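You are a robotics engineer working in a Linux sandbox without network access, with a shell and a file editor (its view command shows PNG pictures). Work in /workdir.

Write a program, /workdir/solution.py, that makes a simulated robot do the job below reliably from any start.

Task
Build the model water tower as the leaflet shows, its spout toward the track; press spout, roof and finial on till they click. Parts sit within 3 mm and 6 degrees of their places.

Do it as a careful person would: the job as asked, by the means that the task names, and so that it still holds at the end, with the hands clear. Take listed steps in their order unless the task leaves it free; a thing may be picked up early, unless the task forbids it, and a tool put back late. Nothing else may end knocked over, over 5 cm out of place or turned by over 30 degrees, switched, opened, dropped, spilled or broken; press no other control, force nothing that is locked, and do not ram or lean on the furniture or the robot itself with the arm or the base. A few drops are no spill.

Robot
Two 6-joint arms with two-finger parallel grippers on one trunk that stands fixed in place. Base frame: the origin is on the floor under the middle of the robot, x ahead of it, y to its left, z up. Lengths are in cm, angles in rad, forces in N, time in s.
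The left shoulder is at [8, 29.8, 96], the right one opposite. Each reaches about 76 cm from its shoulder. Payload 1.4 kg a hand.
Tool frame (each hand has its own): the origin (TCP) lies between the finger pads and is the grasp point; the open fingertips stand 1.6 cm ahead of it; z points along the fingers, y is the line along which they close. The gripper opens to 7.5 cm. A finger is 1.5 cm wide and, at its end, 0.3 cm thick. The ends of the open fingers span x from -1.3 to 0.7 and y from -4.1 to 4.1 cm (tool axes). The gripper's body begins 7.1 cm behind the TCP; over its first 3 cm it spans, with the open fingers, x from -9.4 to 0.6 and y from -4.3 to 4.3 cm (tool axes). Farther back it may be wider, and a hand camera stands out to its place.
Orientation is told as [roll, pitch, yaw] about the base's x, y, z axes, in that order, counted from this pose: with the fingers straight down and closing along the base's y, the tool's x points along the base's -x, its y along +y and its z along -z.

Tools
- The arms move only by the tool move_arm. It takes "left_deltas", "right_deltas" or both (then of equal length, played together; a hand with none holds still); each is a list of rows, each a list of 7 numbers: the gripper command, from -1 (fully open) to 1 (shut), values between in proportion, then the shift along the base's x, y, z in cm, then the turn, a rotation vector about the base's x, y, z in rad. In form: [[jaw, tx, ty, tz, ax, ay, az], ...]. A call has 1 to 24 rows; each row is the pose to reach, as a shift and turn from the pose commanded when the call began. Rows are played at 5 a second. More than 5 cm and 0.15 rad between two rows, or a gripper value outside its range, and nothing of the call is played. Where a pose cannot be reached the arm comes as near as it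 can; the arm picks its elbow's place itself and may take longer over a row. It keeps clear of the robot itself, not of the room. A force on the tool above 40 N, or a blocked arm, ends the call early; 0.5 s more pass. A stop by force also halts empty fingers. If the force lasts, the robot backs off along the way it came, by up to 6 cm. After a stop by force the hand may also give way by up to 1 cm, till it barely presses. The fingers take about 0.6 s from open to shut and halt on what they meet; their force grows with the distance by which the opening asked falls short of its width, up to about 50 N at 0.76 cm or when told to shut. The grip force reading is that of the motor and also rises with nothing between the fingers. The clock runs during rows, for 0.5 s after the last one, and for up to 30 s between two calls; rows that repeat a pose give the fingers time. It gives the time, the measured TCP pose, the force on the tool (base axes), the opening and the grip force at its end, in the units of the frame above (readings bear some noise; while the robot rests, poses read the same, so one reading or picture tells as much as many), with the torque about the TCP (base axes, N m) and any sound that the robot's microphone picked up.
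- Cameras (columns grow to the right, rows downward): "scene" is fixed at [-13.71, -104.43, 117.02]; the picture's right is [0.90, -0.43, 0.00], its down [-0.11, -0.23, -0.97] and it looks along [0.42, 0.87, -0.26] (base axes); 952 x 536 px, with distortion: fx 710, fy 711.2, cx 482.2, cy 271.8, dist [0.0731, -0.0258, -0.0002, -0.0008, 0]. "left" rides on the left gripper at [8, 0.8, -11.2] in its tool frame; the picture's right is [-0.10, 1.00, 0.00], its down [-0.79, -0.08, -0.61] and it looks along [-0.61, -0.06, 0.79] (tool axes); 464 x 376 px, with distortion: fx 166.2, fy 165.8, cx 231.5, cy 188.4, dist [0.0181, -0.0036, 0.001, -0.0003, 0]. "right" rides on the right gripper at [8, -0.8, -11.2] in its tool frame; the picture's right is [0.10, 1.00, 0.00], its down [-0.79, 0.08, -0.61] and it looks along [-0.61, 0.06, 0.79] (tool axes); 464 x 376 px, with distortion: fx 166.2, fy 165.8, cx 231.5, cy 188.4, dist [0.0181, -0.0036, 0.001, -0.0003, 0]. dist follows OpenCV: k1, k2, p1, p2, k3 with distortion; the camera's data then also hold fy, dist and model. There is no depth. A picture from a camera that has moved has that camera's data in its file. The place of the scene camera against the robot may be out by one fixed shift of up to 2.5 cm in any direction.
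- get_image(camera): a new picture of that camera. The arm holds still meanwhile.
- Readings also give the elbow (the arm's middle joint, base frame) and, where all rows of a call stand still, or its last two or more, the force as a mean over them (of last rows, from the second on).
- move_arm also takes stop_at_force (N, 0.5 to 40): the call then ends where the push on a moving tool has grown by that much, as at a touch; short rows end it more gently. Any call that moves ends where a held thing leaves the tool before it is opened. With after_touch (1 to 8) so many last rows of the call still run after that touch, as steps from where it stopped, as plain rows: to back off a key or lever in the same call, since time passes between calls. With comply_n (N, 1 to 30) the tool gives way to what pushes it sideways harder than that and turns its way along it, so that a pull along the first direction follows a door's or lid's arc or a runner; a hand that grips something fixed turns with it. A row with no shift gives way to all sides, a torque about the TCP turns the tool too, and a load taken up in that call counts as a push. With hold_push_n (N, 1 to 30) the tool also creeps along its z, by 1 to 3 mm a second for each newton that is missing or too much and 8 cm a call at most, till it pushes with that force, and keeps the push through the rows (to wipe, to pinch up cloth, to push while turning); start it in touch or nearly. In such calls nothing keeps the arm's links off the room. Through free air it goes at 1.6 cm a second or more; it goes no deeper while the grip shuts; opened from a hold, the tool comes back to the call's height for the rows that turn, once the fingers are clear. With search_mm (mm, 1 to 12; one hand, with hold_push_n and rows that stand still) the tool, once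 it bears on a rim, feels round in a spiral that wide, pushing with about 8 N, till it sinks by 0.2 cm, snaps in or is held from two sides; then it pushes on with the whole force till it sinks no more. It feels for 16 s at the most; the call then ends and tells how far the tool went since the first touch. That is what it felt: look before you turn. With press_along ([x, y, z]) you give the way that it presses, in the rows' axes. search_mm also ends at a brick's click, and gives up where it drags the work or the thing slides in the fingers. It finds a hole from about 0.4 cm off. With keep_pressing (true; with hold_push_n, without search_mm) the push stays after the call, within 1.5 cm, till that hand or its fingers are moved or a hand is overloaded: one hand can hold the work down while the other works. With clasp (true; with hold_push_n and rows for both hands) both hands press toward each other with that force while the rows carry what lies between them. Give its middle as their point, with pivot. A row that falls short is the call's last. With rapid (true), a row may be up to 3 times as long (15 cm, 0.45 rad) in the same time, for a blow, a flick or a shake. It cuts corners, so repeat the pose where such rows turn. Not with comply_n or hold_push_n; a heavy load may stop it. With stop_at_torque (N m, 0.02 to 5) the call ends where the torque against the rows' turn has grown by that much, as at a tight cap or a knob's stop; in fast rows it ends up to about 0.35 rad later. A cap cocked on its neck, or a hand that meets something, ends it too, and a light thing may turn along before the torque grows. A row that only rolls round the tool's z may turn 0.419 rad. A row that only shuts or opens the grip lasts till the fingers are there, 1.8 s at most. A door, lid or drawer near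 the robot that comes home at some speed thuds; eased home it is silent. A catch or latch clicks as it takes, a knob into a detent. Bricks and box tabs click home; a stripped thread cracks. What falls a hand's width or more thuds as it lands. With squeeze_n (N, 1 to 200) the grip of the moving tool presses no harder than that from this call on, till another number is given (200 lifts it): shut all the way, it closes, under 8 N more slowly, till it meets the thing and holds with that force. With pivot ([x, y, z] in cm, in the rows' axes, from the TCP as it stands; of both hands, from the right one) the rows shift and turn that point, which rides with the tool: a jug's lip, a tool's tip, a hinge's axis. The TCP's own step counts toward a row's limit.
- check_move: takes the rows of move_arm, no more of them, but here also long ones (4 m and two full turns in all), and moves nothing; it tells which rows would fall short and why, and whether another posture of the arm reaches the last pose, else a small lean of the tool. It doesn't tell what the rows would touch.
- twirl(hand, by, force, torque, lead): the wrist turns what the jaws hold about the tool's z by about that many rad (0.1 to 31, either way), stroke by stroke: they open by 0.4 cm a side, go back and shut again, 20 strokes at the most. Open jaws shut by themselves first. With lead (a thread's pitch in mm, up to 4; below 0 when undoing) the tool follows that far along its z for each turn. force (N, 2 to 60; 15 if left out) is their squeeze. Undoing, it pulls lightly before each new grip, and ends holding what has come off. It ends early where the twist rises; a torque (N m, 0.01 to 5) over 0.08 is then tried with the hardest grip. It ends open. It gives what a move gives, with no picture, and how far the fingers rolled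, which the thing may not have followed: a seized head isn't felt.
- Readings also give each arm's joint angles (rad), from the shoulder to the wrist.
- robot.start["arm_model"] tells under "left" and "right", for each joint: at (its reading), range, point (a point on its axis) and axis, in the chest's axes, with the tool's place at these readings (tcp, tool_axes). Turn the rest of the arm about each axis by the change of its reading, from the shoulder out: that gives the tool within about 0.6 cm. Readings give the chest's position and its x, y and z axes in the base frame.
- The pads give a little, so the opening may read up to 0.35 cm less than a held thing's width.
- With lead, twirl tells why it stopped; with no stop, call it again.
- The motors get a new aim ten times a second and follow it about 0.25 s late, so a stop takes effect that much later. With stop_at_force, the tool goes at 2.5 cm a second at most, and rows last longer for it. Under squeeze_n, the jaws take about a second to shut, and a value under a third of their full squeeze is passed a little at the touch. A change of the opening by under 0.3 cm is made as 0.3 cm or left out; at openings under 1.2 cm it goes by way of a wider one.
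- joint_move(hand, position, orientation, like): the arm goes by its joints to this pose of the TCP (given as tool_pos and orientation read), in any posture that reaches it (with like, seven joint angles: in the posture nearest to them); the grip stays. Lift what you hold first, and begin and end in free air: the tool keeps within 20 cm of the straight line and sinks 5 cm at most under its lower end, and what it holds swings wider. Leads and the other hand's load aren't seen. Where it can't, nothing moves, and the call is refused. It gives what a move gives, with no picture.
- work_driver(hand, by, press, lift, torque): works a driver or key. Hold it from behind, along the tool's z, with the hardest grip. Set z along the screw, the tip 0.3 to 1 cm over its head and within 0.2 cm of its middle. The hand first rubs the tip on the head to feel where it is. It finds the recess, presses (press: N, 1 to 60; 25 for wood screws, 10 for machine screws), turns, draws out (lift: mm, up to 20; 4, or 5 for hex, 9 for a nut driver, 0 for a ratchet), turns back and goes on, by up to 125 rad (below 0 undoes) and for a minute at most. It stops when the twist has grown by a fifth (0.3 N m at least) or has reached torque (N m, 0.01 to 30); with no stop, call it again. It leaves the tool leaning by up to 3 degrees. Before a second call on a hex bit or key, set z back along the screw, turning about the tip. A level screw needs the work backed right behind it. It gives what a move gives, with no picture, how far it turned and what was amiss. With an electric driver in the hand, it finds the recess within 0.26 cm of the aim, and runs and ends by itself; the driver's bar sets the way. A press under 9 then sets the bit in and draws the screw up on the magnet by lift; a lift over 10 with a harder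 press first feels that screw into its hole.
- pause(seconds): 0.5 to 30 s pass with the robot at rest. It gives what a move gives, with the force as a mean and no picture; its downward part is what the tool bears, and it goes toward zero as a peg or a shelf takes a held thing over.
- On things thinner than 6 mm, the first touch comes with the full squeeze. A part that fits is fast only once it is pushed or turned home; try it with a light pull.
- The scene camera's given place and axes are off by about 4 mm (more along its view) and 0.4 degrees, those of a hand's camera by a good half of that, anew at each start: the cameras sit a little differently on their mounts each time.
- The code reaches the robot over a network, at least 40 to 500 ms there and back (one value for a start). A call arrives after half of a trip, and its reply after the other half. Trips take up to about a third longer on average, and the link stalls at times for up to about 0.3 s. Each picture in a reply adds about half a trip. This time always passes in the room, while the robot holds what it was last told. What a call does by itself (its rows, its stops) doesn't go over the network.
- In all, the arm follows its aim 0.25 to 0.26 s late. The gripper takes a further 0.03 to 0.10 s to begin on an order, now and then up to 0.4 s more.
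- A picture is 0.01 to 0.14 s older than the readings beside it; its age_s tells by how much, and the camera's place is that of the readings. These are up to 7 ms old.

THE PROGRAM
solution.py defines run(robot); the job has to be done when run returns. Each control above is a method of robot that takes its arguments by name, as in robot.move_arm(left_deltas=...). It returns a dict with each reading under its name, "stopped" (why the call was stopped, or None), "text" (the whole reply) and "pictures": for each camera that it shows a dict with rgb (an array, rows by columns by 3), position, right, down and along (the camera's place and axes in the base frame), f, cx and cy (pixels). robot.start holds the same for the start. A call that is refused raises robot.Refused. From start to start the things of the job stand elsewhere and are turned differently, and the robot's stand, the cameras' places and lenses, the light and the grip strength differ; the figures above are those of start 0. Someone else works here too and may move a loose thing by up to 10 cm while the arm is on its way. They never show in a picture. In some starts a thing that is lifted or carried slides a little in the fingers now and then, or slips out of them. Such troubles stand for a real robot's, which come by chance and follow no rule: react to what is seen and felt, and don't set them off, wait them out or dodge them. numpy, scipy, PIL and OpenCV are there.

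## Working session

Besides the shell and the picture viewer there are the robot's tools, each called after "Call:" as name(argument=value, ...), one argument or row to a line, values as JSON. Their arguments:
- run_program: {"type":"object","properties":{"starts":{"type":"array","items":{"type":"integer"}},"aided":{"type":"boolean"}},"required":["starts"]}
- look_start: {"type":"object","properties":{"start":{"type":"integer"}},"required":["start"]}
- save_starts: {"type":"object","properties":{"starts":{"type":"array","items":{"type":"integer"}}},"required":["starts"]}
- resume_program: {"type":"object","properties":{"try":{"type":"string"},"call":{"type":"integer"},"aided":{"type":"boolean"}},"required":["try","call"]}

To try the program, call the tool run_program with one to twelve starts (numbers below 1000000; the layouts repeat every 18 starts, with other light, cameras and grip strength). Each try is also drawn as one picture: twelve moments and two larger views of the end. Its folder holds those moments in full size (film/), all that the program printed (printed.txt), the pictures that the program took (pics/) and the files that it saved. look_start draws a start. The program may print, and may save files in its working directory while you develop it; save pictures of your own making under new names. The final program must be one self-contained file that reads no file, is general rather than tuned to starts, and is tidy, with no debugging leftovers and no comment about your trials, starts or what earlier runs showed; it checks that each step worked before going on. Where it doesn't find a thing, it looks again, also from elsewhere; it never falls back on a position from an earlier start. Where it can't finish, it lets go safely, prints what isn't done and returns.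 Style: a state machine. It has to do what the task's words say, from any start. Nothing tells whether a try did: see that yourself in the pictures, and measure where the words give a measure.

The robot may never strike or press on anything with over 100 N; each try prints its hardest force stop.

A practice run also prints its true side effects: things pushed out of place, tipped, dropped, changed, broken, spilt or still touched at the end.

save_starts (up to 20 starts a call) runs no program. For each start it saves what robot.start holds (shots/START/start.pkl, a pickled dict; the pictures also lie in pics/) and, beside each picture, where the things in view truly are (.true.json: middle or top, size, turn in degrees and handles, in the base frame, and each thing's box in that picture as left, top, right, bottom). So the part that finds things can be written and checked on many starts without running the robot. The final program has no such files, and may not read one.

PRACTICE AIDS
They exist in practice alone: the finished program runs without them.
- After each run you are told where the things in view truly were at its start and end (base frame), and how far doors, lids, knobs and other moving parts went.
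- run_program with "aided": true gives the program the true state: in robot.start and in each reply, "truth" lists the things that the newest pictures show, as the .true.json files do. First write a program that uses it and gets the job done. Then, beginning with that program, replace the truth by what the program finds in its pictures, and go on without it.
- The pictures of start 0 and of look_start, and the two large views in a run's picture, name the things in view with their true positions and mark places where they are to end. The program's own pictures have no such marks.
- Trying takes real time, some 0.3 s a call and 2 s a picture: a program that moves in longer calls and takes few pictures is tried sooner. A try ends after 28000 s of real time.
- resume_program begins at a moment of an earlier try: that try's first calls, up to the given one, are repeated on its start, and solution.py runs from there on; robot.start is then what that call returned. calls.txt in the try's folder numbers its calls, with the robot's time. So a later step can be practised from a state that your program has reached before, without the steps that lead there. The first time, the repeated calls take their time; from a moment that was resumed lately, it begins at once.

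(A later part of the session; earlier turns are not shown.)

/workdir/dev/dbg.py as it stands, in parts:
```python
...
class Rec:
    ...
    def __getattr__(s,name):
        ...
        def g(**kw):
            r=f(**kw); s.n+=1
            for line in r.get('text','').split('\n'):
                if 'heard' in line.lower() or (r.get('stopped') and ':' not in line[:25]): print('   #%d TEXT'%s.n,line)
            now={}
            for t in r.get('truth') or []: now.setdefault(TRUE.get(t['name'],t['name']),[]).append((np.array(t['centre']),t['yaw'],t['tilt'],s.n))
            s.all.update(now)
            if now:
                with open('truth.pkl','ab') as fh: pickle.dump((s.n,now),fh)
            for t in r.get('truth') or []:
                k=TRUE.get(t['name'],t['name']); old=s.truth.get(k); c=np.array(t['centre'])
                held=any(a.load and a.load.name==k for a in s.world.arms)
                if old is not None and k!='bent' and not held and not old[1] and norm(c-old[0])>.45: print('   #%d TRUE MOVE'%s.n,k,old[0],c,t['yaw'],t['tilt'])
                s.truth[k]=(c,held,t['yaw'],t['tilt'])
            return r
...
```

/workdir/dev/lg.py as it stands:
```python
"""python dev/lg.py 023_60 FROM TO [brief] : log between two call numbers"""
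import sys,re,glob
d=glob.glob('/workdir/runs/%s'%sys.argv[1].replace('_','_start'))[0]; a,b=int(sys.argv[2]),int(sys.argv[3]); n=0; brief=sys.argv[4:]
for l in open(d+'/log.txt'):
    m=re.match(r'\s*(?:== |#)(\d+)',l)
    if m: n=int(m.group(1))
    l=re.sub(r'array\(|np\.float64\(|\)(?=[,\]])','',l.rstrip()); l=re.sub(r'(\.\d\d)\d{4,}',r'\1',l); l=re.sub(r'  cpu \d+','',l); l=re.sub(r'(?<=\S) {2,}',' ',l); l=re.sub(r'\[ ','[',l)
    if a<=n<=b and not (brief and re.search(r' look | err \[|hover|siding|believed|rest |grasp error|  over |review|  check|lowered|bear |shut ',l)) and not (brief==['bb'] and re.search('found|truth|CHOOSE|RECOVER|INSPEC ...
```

```bash
cd /workdir; python dev/lg.py 023_69 230 1743 bb | grep -v "PLAN\|TAKE\|SET_DOWN" | cut -c1-200 | head -90
```

```text
   #230 TRUE MOVE long joist [49.3 17. 35.6] [49.3 21.2 35.6] 0.0 0
   #230 TRUE MOVE long joist [49.3 21.2 35.6] [49.3 25.4 35.6] 0.0 0
   #230 TRUE MOVE long joist [49.3 25.4 35.6] [49.3 17. 35.6] 0.0 0
   #231 TRUE MOVE long joist [49.3 17. 35.6] [49.3 21.2 35.6] 0.0 0
   #231 TRUE MOVE long joist [49.3 21.2 35.6] [49.3 25.4 35.6] 0.0 0
   #231 TRUE MOVE long joist [49.3 25.4 35.6] [49.3 17. 35.6] 0.0 0
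   plan [('left', [53.4, 23.7, 75. ], [0.57, -0.14, -0.81], 1.0, 2.7, ('left', [58.7, 0.6, 82.5], [0.45, -0.37, -0.81], 1.0, 2.7] 5.71
   #233 TRUE MOVE long joist [49.3 17. 35.6] [49.3 25.4 35.6] 0.0 0
   #233 TRUE MOVE long joist [49.3 25.4 35.6] [49.3 21.2 35.6] 0.0 0
   #233 TRUE MOVE long joist [49.3 21.2 35.6] [49.3 17. 35.6] 0.0 0
   #234 TRUE MOVE long joist [49.3 17. 35.6] [49.3 25.4 35.6] 0.0 0
   #234 TRUE MOVE long joist [49.3 25.4 35.6] [49.3 21.2 35.6] 0.0 0
   #234 TRUE MOVE long joist [49.3 21.2 35.6] [49.3 17. 35.6] 0.0 0
   #235 TRUE MOVE long joist [49.3 17. 35.6] [49.3 25.4 35.6] 0.0 0
   #235 TRUE MOVE long joist [49.3 25.4 35.6] [49.3 21.2 35.6] 0.0 0
   #235 TRUE MOVE long joist [49.3 21.2 35.6] [49.3 17. 35.6] 0.0 0
   #236 TRUE MOVE long joist [49.3 17. 35.6] [49.3 25.4 35.6] 0.0 0
   #236 TRUE MOVE long joist [49.3 25.4 35.6] [49.3 21.2 35.6] 0.0 0
   #236 TRUE MOVE long joist [49.3 21.2 35.6] [49.3 17. 35.6] 0.0 0
   #237 TRUE MOVE long joist [49.3 17. 35.6] [49.3 25.4 35.6] 0.0 0
   #237 TRUE MOVE long joist [49.3 25.4 35.6] [49.3 21.2 35.6] 0.0 0
   #237 TRUE MOVE long joist [49.3 21.2 35.6] [49.3 17. 35.6] 0.0 0
   #238 TRUE MOVE long joist [49.3 17. 35.6] [49.3 25.4 35.6] 0.0 0
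   #238 TRUE MOVE long joist [49.3 25.4 35.6] [49.3 21.2 35.6] 0.0 0
   #238 TRUE MOVE long joist [49.3 21.2 35.6] [49.3 17. 35.6] 0.0 0
   #239 TRUE MOVE long joist [49.3 17. 35.6] [49.3 25.4 35.6] 0.0 0
   #239 TRUE MOVE long joist [49.3 25.4 35.6] [49.3 21.2 35.6] 0.0 0
   #239 TRUE MOVE long joist [49.3 21.2 35.6] [49.3 17. 35.6] 0.0 0
   #240 TRUE MOVE long joist [49.3 17. 35.6] [49.3 25.4 35.6] 0.0 0
   #240 TRUE MOVE long joist [49.3 25.4 35.6] [49.3 21.2 35.6] 0.0 0
   #240 TRUE MOVE long joist [49.3 21.2 35.6] [49.3 17. 35.6] 0.0 0
   #241 TRUE MOVE long joist [49.3 17. 35.6] [49.3 25.4 35.6] 0.0 0
   #241 TRUE MOVE long joist [49.3 25.4 35.6] [49.3 21.2 35.6] 0.0 0
   #241 TRUE MOVE long joist [49.3 21.2 35.6] [49.3 17. 35.6] 0.0 0
   #242 TRUE MOVE long joist [49.3 17. 35.6] [49.3 25.4 35.6] 0.0 0
   #242 TRUE MOVE long joist [49.3 25.4 35.6] [49.3 21.2 35.6] 0.0 0
   #242 TRUE MOVE long joist [49.3 21.2 35.6] [49.3 17. 35.6] 0.0 0
   plan [('left', [53.4, 23.7, 77.3], [0.57, -0.13, -0.81], 0.87, None, ('left', [58.7, 0.6, 82.6], [0.45, -0.38, -0.81], 0.87, 2.57] 1.39
== 242 FIT platform
   #243 TRUE MOVE long joist [49.3 17. 35.6] [49.3 25.4 35.6] 0.0 0
   #243 TRUE MOVE long joist [49.3 25.4 35.6] [49.3 21.2 35.6] 0.0 0
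   #243 TRUE MOVE long joist [49.3 21.2 35.6] [49.3 17. 35.6] 0.0 0
   #244 TRUE MOVE long joist [49.3 17. 35.6] [49.3 25.4 35.6] 0.0 0
   #244 TRUE MOVE long joist [49.3 25.4 35.6] [49.3 21.2 35.6] 0.0 0
   #244 TRUE MOVE long joist [49.3 21.2 35.6] [49.3 17. 35.6] 0.0 0
     home sunk 0.60 [3.9 -1.8 4.2]
== 264 RELEASE platform
== 270 CHECK platform
   #273 TRUE MOVE long joist [49.3 17. 35.6] [49.3 21.2 35.6] 0.0 0
   #273 TRUE MOVE long joist [49.3 21.2 35.6] [49.3 25.4 35.6] 0.0 0
   #274 TRUE MOVE long joist [49.3 25.4 35.6] [49.3 17. 35.6] 0.0 0
   #274 TRUE MOVE long joist [49.3 17. 35.6] [49.3 21.2 35.6] 0.0 0
   #274 TRUE MOVE long joist [49.3 21.2 35.6] [49.3 25.4 35.6] 0.0 0
   #275 TRUE MOVE long joist [49.3 25.4 35.6] [49.3 17. 35.6] 0.0 0
   #275 TRUE MOVE long joist [49.3 17. 35.6] [49.3 21.2 35.6] 0.0 0
   #275 TRUE MOVE long joist [49.3 21.2 35.6] [49.3 25.4 35.6] 0.0 0
   #276 TRUE MOVE long joist [49.3 25.4 35.6] [49.3 17. 35.6] 0.0 0
   #276 TRUE MOVE long joist [49.3 17. 35.6] [49.3 21.2 35.6] 0.0 0
   #276 TRUE MOVE long joist [49.3 21.2 35.6] [49.3 25.4 35.6] 0.0 0
   plan [('right', [43.2, 13.7, 74.3], [-0.2 , 0.54, -0.82], 1.15, 2.84, ('right', [37.8, -3.2, 75.4], [0.4 , 0.7 , -0.59], 1.15, 2.15, ('right', [38. , -2. , 74.7], [0.64, -0.37, -0.67], 1.15, 2.84, 
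   #280 TRUE MOVE long joist [49.3 25.4 35.6] [49.3 17. 35.6] 0.0 0
   #280 TRUE MOVE long joist [49.3 17. 35.6] [49.3 21.2 35.6] 0.0 0
   #280 TRUE MOVE long joist [49.3 21.2 35.6] [49.3 25.4 35.6] 0.0 0
   #281 TRUE MOVE long joist [49.3 25.4 35.6] [49.3 17. 35.6] 0.0 0
   #281 TRUE MOVE long joist [49.3 17. 35.6] [49.3 21.2 35.6] 0.0 0
   #281 TRUE MOVE long joist [49.3 21.2 35.6] [49.3 25.4 35.6] 0.0 0
   #282 TRUE MOVE long joist [49.3 25.4 35.6] [49.3 17. 35.6] 0.0 0
   #282 TRUE MOVE long joist [49.3 17. 35.6] [49.3 21.2 35.6] 0.0 0
   #282 TRUE MOVE long joist [49.3 21.2 35.6] [49.3 25.4 35.6] 0.0 0
   #283 TRUE MOVE long joist [49.3 25.4 35.6] [49.3 17. 35.6] 0.0 0
   #283 TRUE MOVE long joist [49.3 17. 35.6] [49.3 21.2 35.6] 0.0 0
   #283 TRUE MOVE long joist [49.3 21.2 35.6] [49.3 25.4 35.6] 0.0 0
   #284 TRUE MOVE long joist [49.3 25.4 35.6] [49.3 17. 35.6] 0.0 0
   #284 TRUE MOVE long joist [49.3 17. 35.6] [49.3 21.2 35.6] 0.0 0
   #284 TRUE MOVE long joist [49.3 21.2 35.6] [49.3 25.4 35.6] 0.0 0
   #285 TRUE MOVE long joist [49.3 25.4 35.6] [49.3 17. 35.6] 0.0 0
   #285 TRUE MOVE long joist [49.3 17. 35.6] [49.3 21.2 35.6] 0.0 0
   #285 TRUE MOVE long joist [49.3 21.2 35.6] [49.3 25.4 35.6] 0.0 0
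   #286 TRUE MOVE long joist [49.3 25.4 35.6] [49.3 17. 35.6] 0.0 0
   #286 TRUE MOVE long joist [49.3 17. 35.6] [49.3 21.2 35.6] 0.0 0
   #286 TRUE MOVE long joist [49.3 21.2 35.6] [49.3 25.4 35.6] 0.0 0
   #287 TRUE MOVE long joist [49.3 25.4 35.6] [49.3 17. 35.6] 0.0 0
   #287 TRUE MOVE long joist [49.3 17. 35.6] [49.3 21.2 35.6] 0.0 0
   #287 TRUE MOVE long joist [49.3 21.2 35.6] [49.3 25.4 35.6] 0.0 0
take: the plan for the right hand is out of date
   #288 TRUE MOVE long joist [49.3 25.4 35.6] [49.3 17. 35.6] 0.0 0
   #288 TRUE MOVE long joist [49.3 17. 35.6] [49.3 21.2 35.6] 0.0 0
   #288 TRUE MOVE long joist [49.3 21.2 35.6] [49.3 25.4 35.6] 0.0 0
   #289 TRUE MOVE long joist [49.3 25.4 35.6] [49.3 17. 35.6] 0.0 0
   #289 TRUE MOVE long joist [49.3 17. 35.6] [49.3 21.2 35.6] 0.0 0Traceback (most recent call last):
  File "/workdir/dev/lg.py", line 8, in <module>
    if a<=n<=b and not (brief and re.search(r' look | err \[|hover|siding|believed|rest |grasp error|  over |review|  check|lowered|bear |shut ',l)) and not (brief==['bb'] and re.search('found|truth|CHOOSE|RECOVER|INSPECT|lean',l)): print(l[:215])
                                                                                                                                                                                                                                         ~~~~~^^^^^^^^^
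BrokenPipeError: [Errno 32] Broken pipe
```

```bash
cd /workdir; sed -i "s/if old is not None and k!='bent'/if old is not None and k in TRUE.values() and k!='bent'/" dev/dbg.py; sed -i "s/    if a<=n<=b and not/    if a<=n<=b and 'joist' not in l and not/" dev/lg.py; grep -v joist runs/023_start69/log.txt | awk '/^== .* PLAN/{n=$2; b=$4} /^   plan/{c=gsub(/left|right/,"&"); printf "%s %s holds=%d cost=%.1f | ", n,b,c,$NF} /^[a-z]/{printf "\n%s\n",$0}' | cut -c1-1800 | uniq; python dev/lg.py 023_69 500 580 b | cut -c1-330
```

```text
53 frost holds=4 cost=5.5 | 71 frost holds=4 cost=4.5 | 88 frost holds=2 cost=0.6 | 103 frost holds=2 cost=0.6 | 139 bent holds=2 cost=0.9 | 150 bent holds=2 cost=0.8 | 187 bent holds=2 cost=3.0 | 200 bent holds=2 cost=0.8 | 231 platform holds=2 cost=5.7 | 242 platform holds=2 cost=1.4 | 276 spout holds=4 cost=16.5 | 
take: the plan for the right hand is out of date
296 spout holds=4 cost=16.4 | 
take: the plan for the right hand is out of date
313 spout holds=6 cost=27.5 | 
take: the plan for the left hand is out of date
331 spout holds=6 cost=27.5 | 342 spout holds=6 cost=23.9 | 360 spout holds=6 cost=26.5 | 371 spout holds=6 cost=23.5 | 386 spout holds=6 cost=26.4 | 396 spout holds=6 cost=22.9 | 411 spout holds=6 cost=26.6 | 424 spout holds=6 cost=23.9 | 439 spout holds=6 cost=26.5 | 450 spout holds=6 cost=23.2 | 465 spout holds=6 cost=26.6 | 476 spout holds=6 cost=23.7 | 491 spout holds=6 cost=26.5 | 502 spout holds=6 cost=23.5 | 517 spout holds=6 cost=26.5 | 528 spout holds=6 cost=23.9 | 543 spout holds=6 cost=26.4 | 553 spout holds=6 cost=23.8 | 568 spout holds=6 cost=26.5 | 579 spout holds=6 cost=23.4 | 594 spout holds=6 cost=26.3 | 604 spout holds=6 cost=23.5 | 619 spout holds=6 cost=26.4 | 630 spout holds=6 cost=23.4 | 645 spout holds=6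 cost=26.2 | 655 spout holds=6 cost=23.5 | 670 spout holds=6 cost=26.4 | 681 spout holds=6 cost=23.7 | 696 spout holds=6 cost=26.3 | 706 spout holds=6 cost=23.5 | 721 spout holds=6 cost=26.4 | 731 spout holds=6 cost=23.8 | 746 spout holds=6 cost=26.3 | 761 spout holds=6 cost=23.4 | 776 spout holds=6 cost=26.3 | 787 spout holds=6 cost=23.7 | 802 spout holds=6 cost=26.3 | 813 spout holds=6 cost=23.7 | 828 spout holds=6 cost=26.4 | 839 spout holds=6 cost=23.5 | 854 spout holds=6 cost=26.4 | 865 spout holds=6 cost=23.3 | 880 spout holds=6 cost=26.3 | 890 spout holds=6 cost=23.6 | 905 spout holds=6 cost=26.4 | 916 spout holds=6 cost=22.7 | 931 spout holds=6 cost=26.4 | 946 spout holds=6 cost=23.3 | 960 spout holds=6 cost=26.3 | 970 spout holds=6 cost=23.4 | 985 spout holds=6 cost=26.3 | 995 spout holds=6 cost=23.5 | 1009 spout holds=6 cost=26.3 | 1019 spout holds=6 cost=23.4 | 1034 spout holds=6 cost=26.3 | 1044 spout holds=6 cost=23.3 | 1059 spout holds=6 cost=26.3 | 1073 spout holds=6 cost=23.3 | 1087 spout holds=6 cost=26.3 | 1097 spout holds=6 cost
take: the plan for the right hand is out of date
1327 spout holds=4 cost=13.8 | 1342 spout holds=4 cost=9.6 | 1358 spout holds=2 cost=0.9 | 
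take: the plan for the right hand is out of date
1374 spout holds=2 cost=0.9 | 1386 spout holds=2 cost=0.7 | 1386 spout holds=1 cost=0.0 | 1449 tank holds=2 cost=0.6 | 1463 tank holds=2 cost=0.3 | 1501 roof holds=2 cost=1.1 | 1516 roof holds=2 cost=0.4 | 1516 roof holds=1 cost=7.5 | 1585 finial holds=2 cost=3.3 | 1601 finial holds=4 cost=12.5 | 1614 finial holds=2 cost=3.4 | 1624 finial holds=2 cost=1.7 | 1624 finial holds=1 cost=0.0 | 1700 ladder holds=4 cost=10.9 | 
examine: no hand can get a close look at the ladder

examine: no hand can get a close look at the ladder

examine: no hand can get a close look at the ladder

examine: no hand can get a close look at the ladder

examine: no hand can get a close look at the ladder

examine: no hand can get a close look at the ladder

examine: no hand can get a close look at the ladder

examine: no hand can get a close look at the ladder

not done: ladder
== 502 PLAN spout
   plan [('left', [38.4, 21.8, 76.9], [-0.08, -0.04, -1. ], 2.91, None, ('left', [38.5, 21.6, 74.7], [-0.09, -0. , -1. ], 2.91, 4.61, ('left', [38.5, 23.6, 74.3], [-0. , -0.59, -0.81], 1.15, 2.15, ('left', [38.2, -0
== 502 SET_DOWN spout
== 511 CHOOSE spout
      truth [37.5 21.4 73.2] (162.0, 90) est [37.002 21.781 72.995] -54 90
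== 511 INSPECT spout
      found 70 spout [36.737 21.444 73.194] [-0.004 1. -0.01 ] 0.80/66 0.64/61
      found 60 spout [36.823 21.595 73.119] [-0.004 1. -0.002] 0.78/52 0.65/61
== 517 PLAN spout
      truth [37.5 21.4 73.2] (162.0, 90) est [36.844 21.587 73.157] 3 90
   plan [('left', [38.4, 21.5, 74.6], [-0.01, -0. , -1. ], 3.0, 4.7, ('left', [38.5, 21.7, 74.6], [-0., 0., -1.], 3.0, 4.7, ('left', [38.5, 23.6, 74.4], [-0. , -0.59, -0.81], 1.15, 2.15, ('left', [38.2, -0.8, 75.4],
== 517 TAKE spout
== 528 PLAN spout
   plan [('left', [38.4, 21.5, 76.7], [0.01, -0.06, -1. ], 2.94, None, ('left', [38.4, 21.7, 74.5], [-0.05, 0.01, -1. ], 2.94, 4.64, ('left', [38.5, 23.6, 74.4], [-0. , -0.59, -0.81], 1.15, 2.15, ('left', [38.2, -0.
== 528 SET_DOWN spout
== 537 CHOOSE spout
      truth [37.5 21.6 73.2] (163.0, 90) est [36.978 21.757 73.068] -58 90
== 537 INSPECT spout
         ('footing', 1, 2.8, 28, 0.53, 0.57, 0.44, 'TAKEN')
         ('footing', 3, 17.3, 47, 0.16, 0.58, 1.69, 'TAKEN')
      found 72 spout [36.654 21.672 73.202] [-0.024 1. -0.015] 0.79/65 0.65/62
      found 66 spout [36.778 21.719 73.155] [-0.019 1. -0.008] 0.66/52 0.78/66
== 543 PLAN spout
      truth [37.5 21.6 73.2] (163.0, 90) est [36.789 21.723 73.164] 11 90
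   plan [('left', [38.4, 21.7, 74.6], [-0.02, -0. , -1. ], 3.0, 4.7, ('left', [38.5, 21.7, 74.6], [-0., 0., -1.], 3.0, 4.7, ('left', [38.5, 23.6, 74.4], [-0. , -0.59, -0.81], 1.15, 2.15, ('left', [38.2, -0.8, 75.4],
== 543 TAKE spout
== 553 PLAN spout
   plan [('left', [38.4, 21.7, 76.8], [-0.02, -0.01, -1. ], 2.91, None, ('left', [38.5, 21.7, 74.6], [-0.04, 0.02, -1. ], 2.91, 4.61, ('left', [38.5, 23.6, 74.4], [-0. , -0.59, -0.81], 1.15, 2.15, ('left', [38.2, -0
== 553 SET_DOWN spout
== 562 CHOOSE spout
      truth [37.6 21.5 73.2] (163.0, 90) est [36.974 21.777 73.14 ] 102 90
== 562 INSPECT spout
      found 72 spout [36.789 21.623 73.184] [-0.024 1. -0.007] 0.78/65 0.70/59
      found 70 spout [36.862 21.706 73.158] [-0.025 1. -0.019] 0.74/55 0.77/65
== 568 PLAN spout
      truth [37.6 21.5 73.2] (163.0, 90) est [36.892 21.706 73.169] 25 90
   plan [('left', [38.5, 21.7, 74.6], [-0.02, -0.01, -1. ], 3.0, 4.7, ('left', [38.5, 21.7, 74.6], [-0., 0., -1.], 3.0, 4.7, ('left', [38.5, 23.6, 74.4], [-0. , -0.59, -0.81], 1.15, 2.15, ('left', [38.2, -0.8, 75.4]
== 568 TAKE spout
== 579 PLAN spout
   plan [('left', [38.4, 21.6, 76.9], [-0.02, -0.01, -1. ], 2.91, None, ('left', [38.5, 21.6, 74.7], [-0.04, 0.01, -1. ], 2.91, 4.61, ('left', [38.5, 23.6, 74.4], [-0. , -0.59, -0.81], 1.15, 2.15, ('left', [38.2, -0
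== 579 SET_DOWN spout
```

```bash
cd /workdir && ls && ls src dev runs | head -120 && wc -l src/*
```

```text
dev
m.png
m1.png
m2.png
m3.png
m_casing.png
m_finial.png
m_roof.png
m_spout.png
pics
runs
shots
solution.py
src
src_bak1
src_bak2
src_bak3
src_bak4
src_bak5
start0
tmp
tt.py
dev:
P.json
P0.json
__pycache__
all.sh
ba.py
ba5.pkl
ba6.pkl
build.py
crops.py
dbg.py
ed.py
ex.py
fs.py
harness.py
hv.pkl
lay4.pkl
lg.py
mock.py
ov.py
pparts.py
rect.py
replay.py
sh.py
sheet.py
steps.py
sv.py
t1.py
t10.py
t11.py
t12.py
t13.py
t14.py
t15.py
t16.py
t17.py
t18.py
t19.py
t2.py
t20.py
t21.py
t22.py
t23.py
t24.py
t25.py
t26.py
t27.py
t28.py
t29.py
t3.py
t30.py
t31.py
t4.py
t40.py
t41.py
t5.py
t6.py
t7.py
t8.py
t9.py
tk.py
tr.py
tt.py
u1.py
u2.py
u3.py
u4.py
u5.py
u6.py
u7.py
u8.py
u9.py
vw.py

runs:
002_start4
003_start4
005_start4
006_start4
007_start4
008_start4
009_start4
010_start4
011_start4
012_start4
013_start4
014_start4
015_start4
016_start4
017_start0
017_start1
017_start2
017_start3
017_start4
017_start5
017_start6
017_start7
017_start8
018_start10
018_start11
018_start12
018_start13
018_start14
018_start15
018_start16
018_start17
018_start9
019_start0
019_start2
020_start0
020_start13
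020_start2
020_start7
021_start13
022_start0
022_start3
022_start4
022_start7
023_start55
023_start59
      0 src/__pycache__
    192 src/a_geom.py
    177 src/b_shape.py
    253 src/c_view.py
    201 src/d_parts.py
    397 src/e_world.py
    269 src/f_move.py
    224 src/g_grasp.py
    309 src/h_find.py
      7 src/head.txt
    311 src/i_hands.py
    295 src/k_job.py
   2635 totalwc: src/__pycache__: Is a directory
```

```bash
cd /workdir && cat src/k_job.py
```

```text
from i_hands import *
from enum import Enum
from functools import lru_cache, partial

# ----------------------------------------------------------------------------
# The state machine
# ----------------------------------------------------------------------------
State = Enum("State", "SURVEY CHOOSE INSPECT PLAN TAKE EXAMINE SET_DOWN FIT REGRIP PRESS RELEASE CHECK RECOVER FINISH")
MOST_TROUBLES = 16


class Builder(Hands):
    """Each state has a method of its name that does its work and gives the next state.

    step is the leaflet's step in hand, body the part that is worked on, hold the grip that the next state uses;
    unsure tells that it could not be made out how the body sits in the fingers.
    """

    def __init__(self, robot):
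        super().__init__(robot)
        self.steps = leaflet_steps(self)
        self.step = self.body = self.hold = self.trouble = None
        self.troubles, self.surveys, self.straightenings, self.unsure = 0, 0, 0, False

    def build(self, state=State.SURVEY):
        while state:
            self.entering(state)  #DBG
            try:
                state = getattr(self, "on_" + state.name.lower())()
            except Exception as trouble:
                print("%s: %s" % (state.name.lower(), trouble))
                isinstance(trouble, Trouble) or print("CRASH " + traceback.format_exc())  #DBG
                if type(trouble) is Trouble and self.hold:
                    self.step.failed.append(self.hold)
                self.trouble, self.troubles = trouble, self.troubles + (0.5 if isinstance(trouble, Outdated) else 1)
                state = State.RECOVER if self.troubles <= MOST_TROUBLES else State.FINISH
            if self.snapped and self.step and self.step.click:
                self.step.clicked = True
            self.snapped = False

    # -- finding things
    def on_survey(self):
        """Looks the whole table over and finds what is not where it was believed to be."""
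        views = []
        if not self.surveys:
            for arm in self.arms:
                views.append(self.photograph(arm))
                self.measure_fingers(views[-1])
        self.surveys += 1
        views += self.overview(self.surveys > 1)
        unseen = [body for body in self.landmarks + [self.leaflet] if not self.review(body, views, ((22, -48), (85, 52)))]
        for view, body in itertools.product(views, self.landmarks):
            if body not in unseen:
                self.measure(view, body)
        if unseen and unseen[0] in self.landmarks:
            raise Missing(unseen[0])
        right, left = self.trestle_rack.T[1, 3], self.tank_rack.T[1, 3]
        self.wall = left + 31
        for body, slot in zip(self.bents + self.parts[-1:], RACK_SLOTS):
            if body.T is None and not self.step:
                self.plug(body, self.trestle_rack, self.trestle_rack.T @ slot, spread(0.1, 0.02))
        for body in sorted(self.parts, key=lambda body: (not body.base, -body.shape.radius * (body.part is not CASING or 0.7))):
            if not body.holder and not self.review(body, views, ((20, right - 18), (68, left + 22))):
                body.T, body.base = None, None
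        return State.SURVEY if self.surveys == 1 and len(self.known()) < len(self.bodies) else State.CHOOSE

    def review(self, body, views, area):
        """Checks that the body is where it was; if not, looks for it, and takes what is plugged into it along.
        Tells whether its place is known."""
        gone = body.T is None
        if not gone:
            near = sorted(views, key=lambda view: norm(view.T[:3, 3] - body.centre))[:4]
            self.follow(near, body)
            fits, gone = [view.fits[body] for view in near], absent(near, body)
            print("      review", body.name, " ".join("%.2f/%.0f%s" % (f.match, f.count, "" if f.good else "!") for f in fits))  #DBG
            if not gone and (body.base or overall(fits) > 0.55 or not body.part.pinches and overall(fits) > 0.45):
                return True
        before, riders = self.snapshot(), [(rider, inv(body.T) @ rider.T) for rider in self.stack(body)[1:]]
        for rider, _ in riders:
            rider.T = None
        due = body is self.body and all(base.T is not None for base in self.step.bases)
        if not self.locate(body, views, area, self.step.seat if due else None):
            self.restore(before)
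            return not gone or bool(riders) and bool(body.part.pinches)
        for rider, T in riders:
            self.plug(rider, rider.base, body.T @ T, spread(0.05, 0.01))
        return True

    def on_choose(self):
        """Picks the first step that is not done, the body for it, and what it needs."""
        self.hold = None
        for step in self.steps:
            if step.body and not step.body.base:
                step.body, step.clicked = None, False
        step = next((step for step in self.steps if not step.done), None)
        if step is None:
            if abs(self.lean) < 0.22 or self.straightenings == 3:
                return State.FINISH
            self.straightenings += 1
            step = max(self.steps, key=lambda step: step.seat[2, 3])
        held = next((arm.load for arm in self.arms if arm.load), None)
        spare = [body for body in self.parts if body.part is step.part and all(body is not s.body for s in self.steps)]
        self.step, self.body = step, held or step.body or min(spare, key=lambda body: body.T is None)
        if step.body and not step.checked:
            self.body = step.body
            return State.CHECK
        if self.body.T is None:
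            raise Missing(self.body)
        return State.EXAMINE if held else State.REGRIP if step.body else State.INSPECT

    def on_inspect(self):
        """Takes a close look at the body and its neighbours, with the hand above it in case it is moved."""
        body, views, believed = self.body, [], self.body.centre
        floor = TABLE_Z if body.base else apply(body.T, body.shape.vertices)[:, 2].max() - 1
        for _ in range(2):
            views.append(self.close_view(body, views, (0.75, 1.05), floor=floor))
        area = believed[:2] - body.shape.radius - 2, believed[:2] + body.shape.radius + 2
        near_seat = norm(believed - apply(self.step.seat, body.shape.centre)) < 2
        if not (self.review(body, views, area) if body.base else
                self.locate(body, views, area, self.step.seat if near_seat else None)):
            body.T, body.base = None, None
            body.decoys.append(believed)
            raise Missing(body)
        if norm(body.centre - believed) > 2.5:
            raise Outdated("the %s has moved" % body.name)
        if self.step.sits(body):
            return self.count_in(body)
        if not body.base:
            self.rest(body)
        for other in self.known([body]):
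            if other in self.parts and not other.base and norm(other.centre - body.centre) < 12:
                self.follow(views, other)
        if body.part is CASING:
            self.tell_ends(body, views)
        return State.PLAN

    def tell_ends(self, casing, views):
        """Looks at the casing from more sides till it is clear which end is its foot."""
        evidence = sum(self.siding(view, casing) for view in views)
        rises = (0.3, 0.5) if abs(casing.T[2, 2]) > 0.7 else (1.0, 1.3)
        while abs(evidence) < 1 and len(views) < 6:
            views.append(self.close_view(casing, views[-2:], rises, [casing]))
            evidence += self.siding(views[-1], casing)
        print("      upright", evidence, casing.T[:3, 2])  #DBG
        if evidence + 0.4 * casing.T[2, 2] < 0:
            self.reframe(casing, pose(rot(np.pi * X), casing.shape.high[2] * Z))

    # -- moving a part
    def on_plan(self):
        """Finds the holds that bring the body to its seat, or else to a free place."""
        body, step, self.hold = self.body, self.step, None
        plan = Plan(self, body, step.failed, grips_of(body.part))
        holds = plan.to_seat(step.seat, step.entry) if body.part is step.part and not self.unsure else None
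        self.unsure = False
        direct = bool(holds) and len(holds) == 2
        if holds is None:
            holds, self.troubles = plan.to_station(), self.troubles + 1
        if holds is None or self.troubles > MOST_TROUBLES:
            raise Trouble("there is no way to move the %s" % body.name)
        print("   plan", [(h.arm.name, h.tool[:3, 3].round(1), h.tool[:3, 2].round(2), float(h.width), h.opening and float(h.opening)) for h in holds], getattr(plan, "cost", None))  #DBG
        self.hold = holds[bool(body.holder)]
        return State.TAKE if not body.holder else State.FIT if direct else State.SET_DOWN

    def on_take(self):
        self.take(self.body, self.hold)
        doubt = math.sqrt(self.cov.diagonal()[self.body.slot[:3]].sum())
        return State.EXAMINE if doubt > 0.16 else State.PLAN

    def on_examine(self):
        """Finds out, with the other hand's camera, how the body sits in the fingers."""
        body, arm = self.body, self.body.holder
        self.hold_up(arm)
        views = self.look([arm])
        for _ in range(2):
            views.append(self.close_view(body, views, (0.45, 0.75, 1.05)))
        self.loosen(body, SLIPPED)
        self.unsure = not self.locate_held(body, views)
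        return State.PLAN

    def on_set_down(self):
        self.set_down(self.body, self.hold)
        return State.CHOOSE

    def on_fit(self):
        step, body = self.step, self.body
        self.fit(body, self.hold, step)
        step.body, step.checked, body.base = body, False, step.base
        steep = self.hold.arm.tool[2, 2] < -0.8 and step.part is not SPOUT
        return State.PRESS if step.to_press and steep and not self.snapped else State.RELEASE

    def on_regrip(self):
        """Takes hold of a fitted body from above."""
        self.sway(0.1)
        holds = Plan(self, self.body, self.step.failed, press_grips(self.body.part), 0 * Z).in_place()
        if holds is None:
            self.step.presses += 1
            raise Trouble("there is no way to press the %s" % self.body.name)
        self.hold = holds[0]
        print("   plan", [(h.arm.name, h.tool[:3, 3].round(1), h.tool[:3, 2].round(2), h.width, h.opening) for h in holds[:1]])  #DBG
        if self.body.part is not SPOUT:
            self.grasp(self.body, self.hold)
            self.body.base = self.step.base
        return State.PRESS

    def on_press(self):
        step, body = self.step, self.body
        step.checked = False
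        if body.holder:
            self.bear(body.holder, body.centre)
        else:
            self.pinch_home(body, self.hold)
        self.loosen(body, spread([0.05, 0.05, 0.1], 0.01))
        if not self.snapped:
            step.presses += 1
            step.failed.append(self.hold)
        return State.RELEASE if body.holder else State.CHECK

    def on_release(self):
        if self.platform.base and self.body.part is not LADDER:
            self.straighten(self.hold.arm, self.step)
        self.release(self.body, self.hold)
        self.sway(0.15)
        return State.CHECK

    def on_check(self):
        """Looks whether the body sits in its seat; if it does not, it counts as loose again."""
        step, body, self.hold = self.step, self.body, None
        focus = [self.platform] * bool(self.platform.base) + step.bases + [body]
        near = [arm for arm in self.arms if norm(arm.camera[:3, 3] - body.centre) < 30]
        views = self.look(near, focus) if near else []
        print("  check", step.offset(body), "lean %.2f" % self.lean)  #DBG
        while len(views) < 2 or len(views) < 5 and not (seen(views, body) and step.sits(body)):
            self.loosen(body, ROCKED * (len(views) > 1))
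            views.append(self.close_view(body, views[-2:], LOW_RISES, focus, step.anchors))
            print("  check", step.offset(body), "lean %.2f" % self.lean)  #DBG
        if not seen(views, body):
            body.base = None
            raise Missing(body)
        if not step.sits(body) and not step.clicked:
            body.base = None
            raise Trouble("the %s does not sit in its place" % body.name)
        return self.count_in(body)

    def count_in(self, body):
        step = self.step
        step.body, step.checked, body.base = body, True, step.base
        self.tie(body, step.base, nudged(body.T, -step.offset(body)), spread([0.05, 0.05, 0.12], 0.03))
        return State.CHOOSE

    # -- when things go wrong, and the end
    def free_hands(self):
        """Eases both hands off, lets go of what is fitted, and gets them out of whatever they are near."""
        for arm in sorted(self.arms, key=lambda arm: not arm.load):
            near = Room(self, arm, [arm.load]).clearance(arm.q, arm.width, self.load_of(arm)) < 0.8
            if near or norm(gap(arm.sent, arm.read)[:3]) > 0.5:
                self.glide(arm, arm.read, 0.5)
            if arm.load and arm.load.base:
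                opening = arm.width + 0.8
                self.let_go(arm.load)
                self.withdraw(arm, opening)
            elif near and arm.load:
                self.glide(arm, shifted(arm.sent, 1.5 * Z), 0.5)
            elif near:
                self.withdraw(arm, arm.width + 0.6)

    def on_recover(self):
        self.hold, missing = None, isinstance(self.trouble, Missing)
        if self.step and not isinstance(self.trouble, Outdated):
            touched = any(norm(arm.tool[:3, 3] - self.step.seat[:3, 3]) < 14 for arm in self.arms)
            for step in self.steps:
                if touched and step.body in self.step.bases + [self.body]:
                    step.checked = False
            self.sway(0.2 * touched)
        self.free_hands()
        return State.SURVEY if missing or not self.step else State.CHOOSE

    def on_finish(self):
        """Sets down what a hand still holds, takes both hands clear, and tells what is not done."""
        for action in [self.free_hands] + [partial(act, arm) for act in (self.put_away, self.park) for arm in self.arms]:
            try:
                action()
            except Exception as trouble:
                print("finish: %s" % trouble)
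        undone = [step.part.name + (" (no click heard)" if step.done else "") for step in self.steps
                  if not step.done or step.click and not step.clicked]
        print("not done: " + ", ".join(undone) if undone else "the water tower is built")

    def put_away(self, arm):
        holds = arm.load and Plan(self, arm.load, [], grips_of(arm.load.part)).to_station()
        if holds:
            self.set_down(arm.load, holds[1])


def run(robot):
    Builder(robot).build()
```

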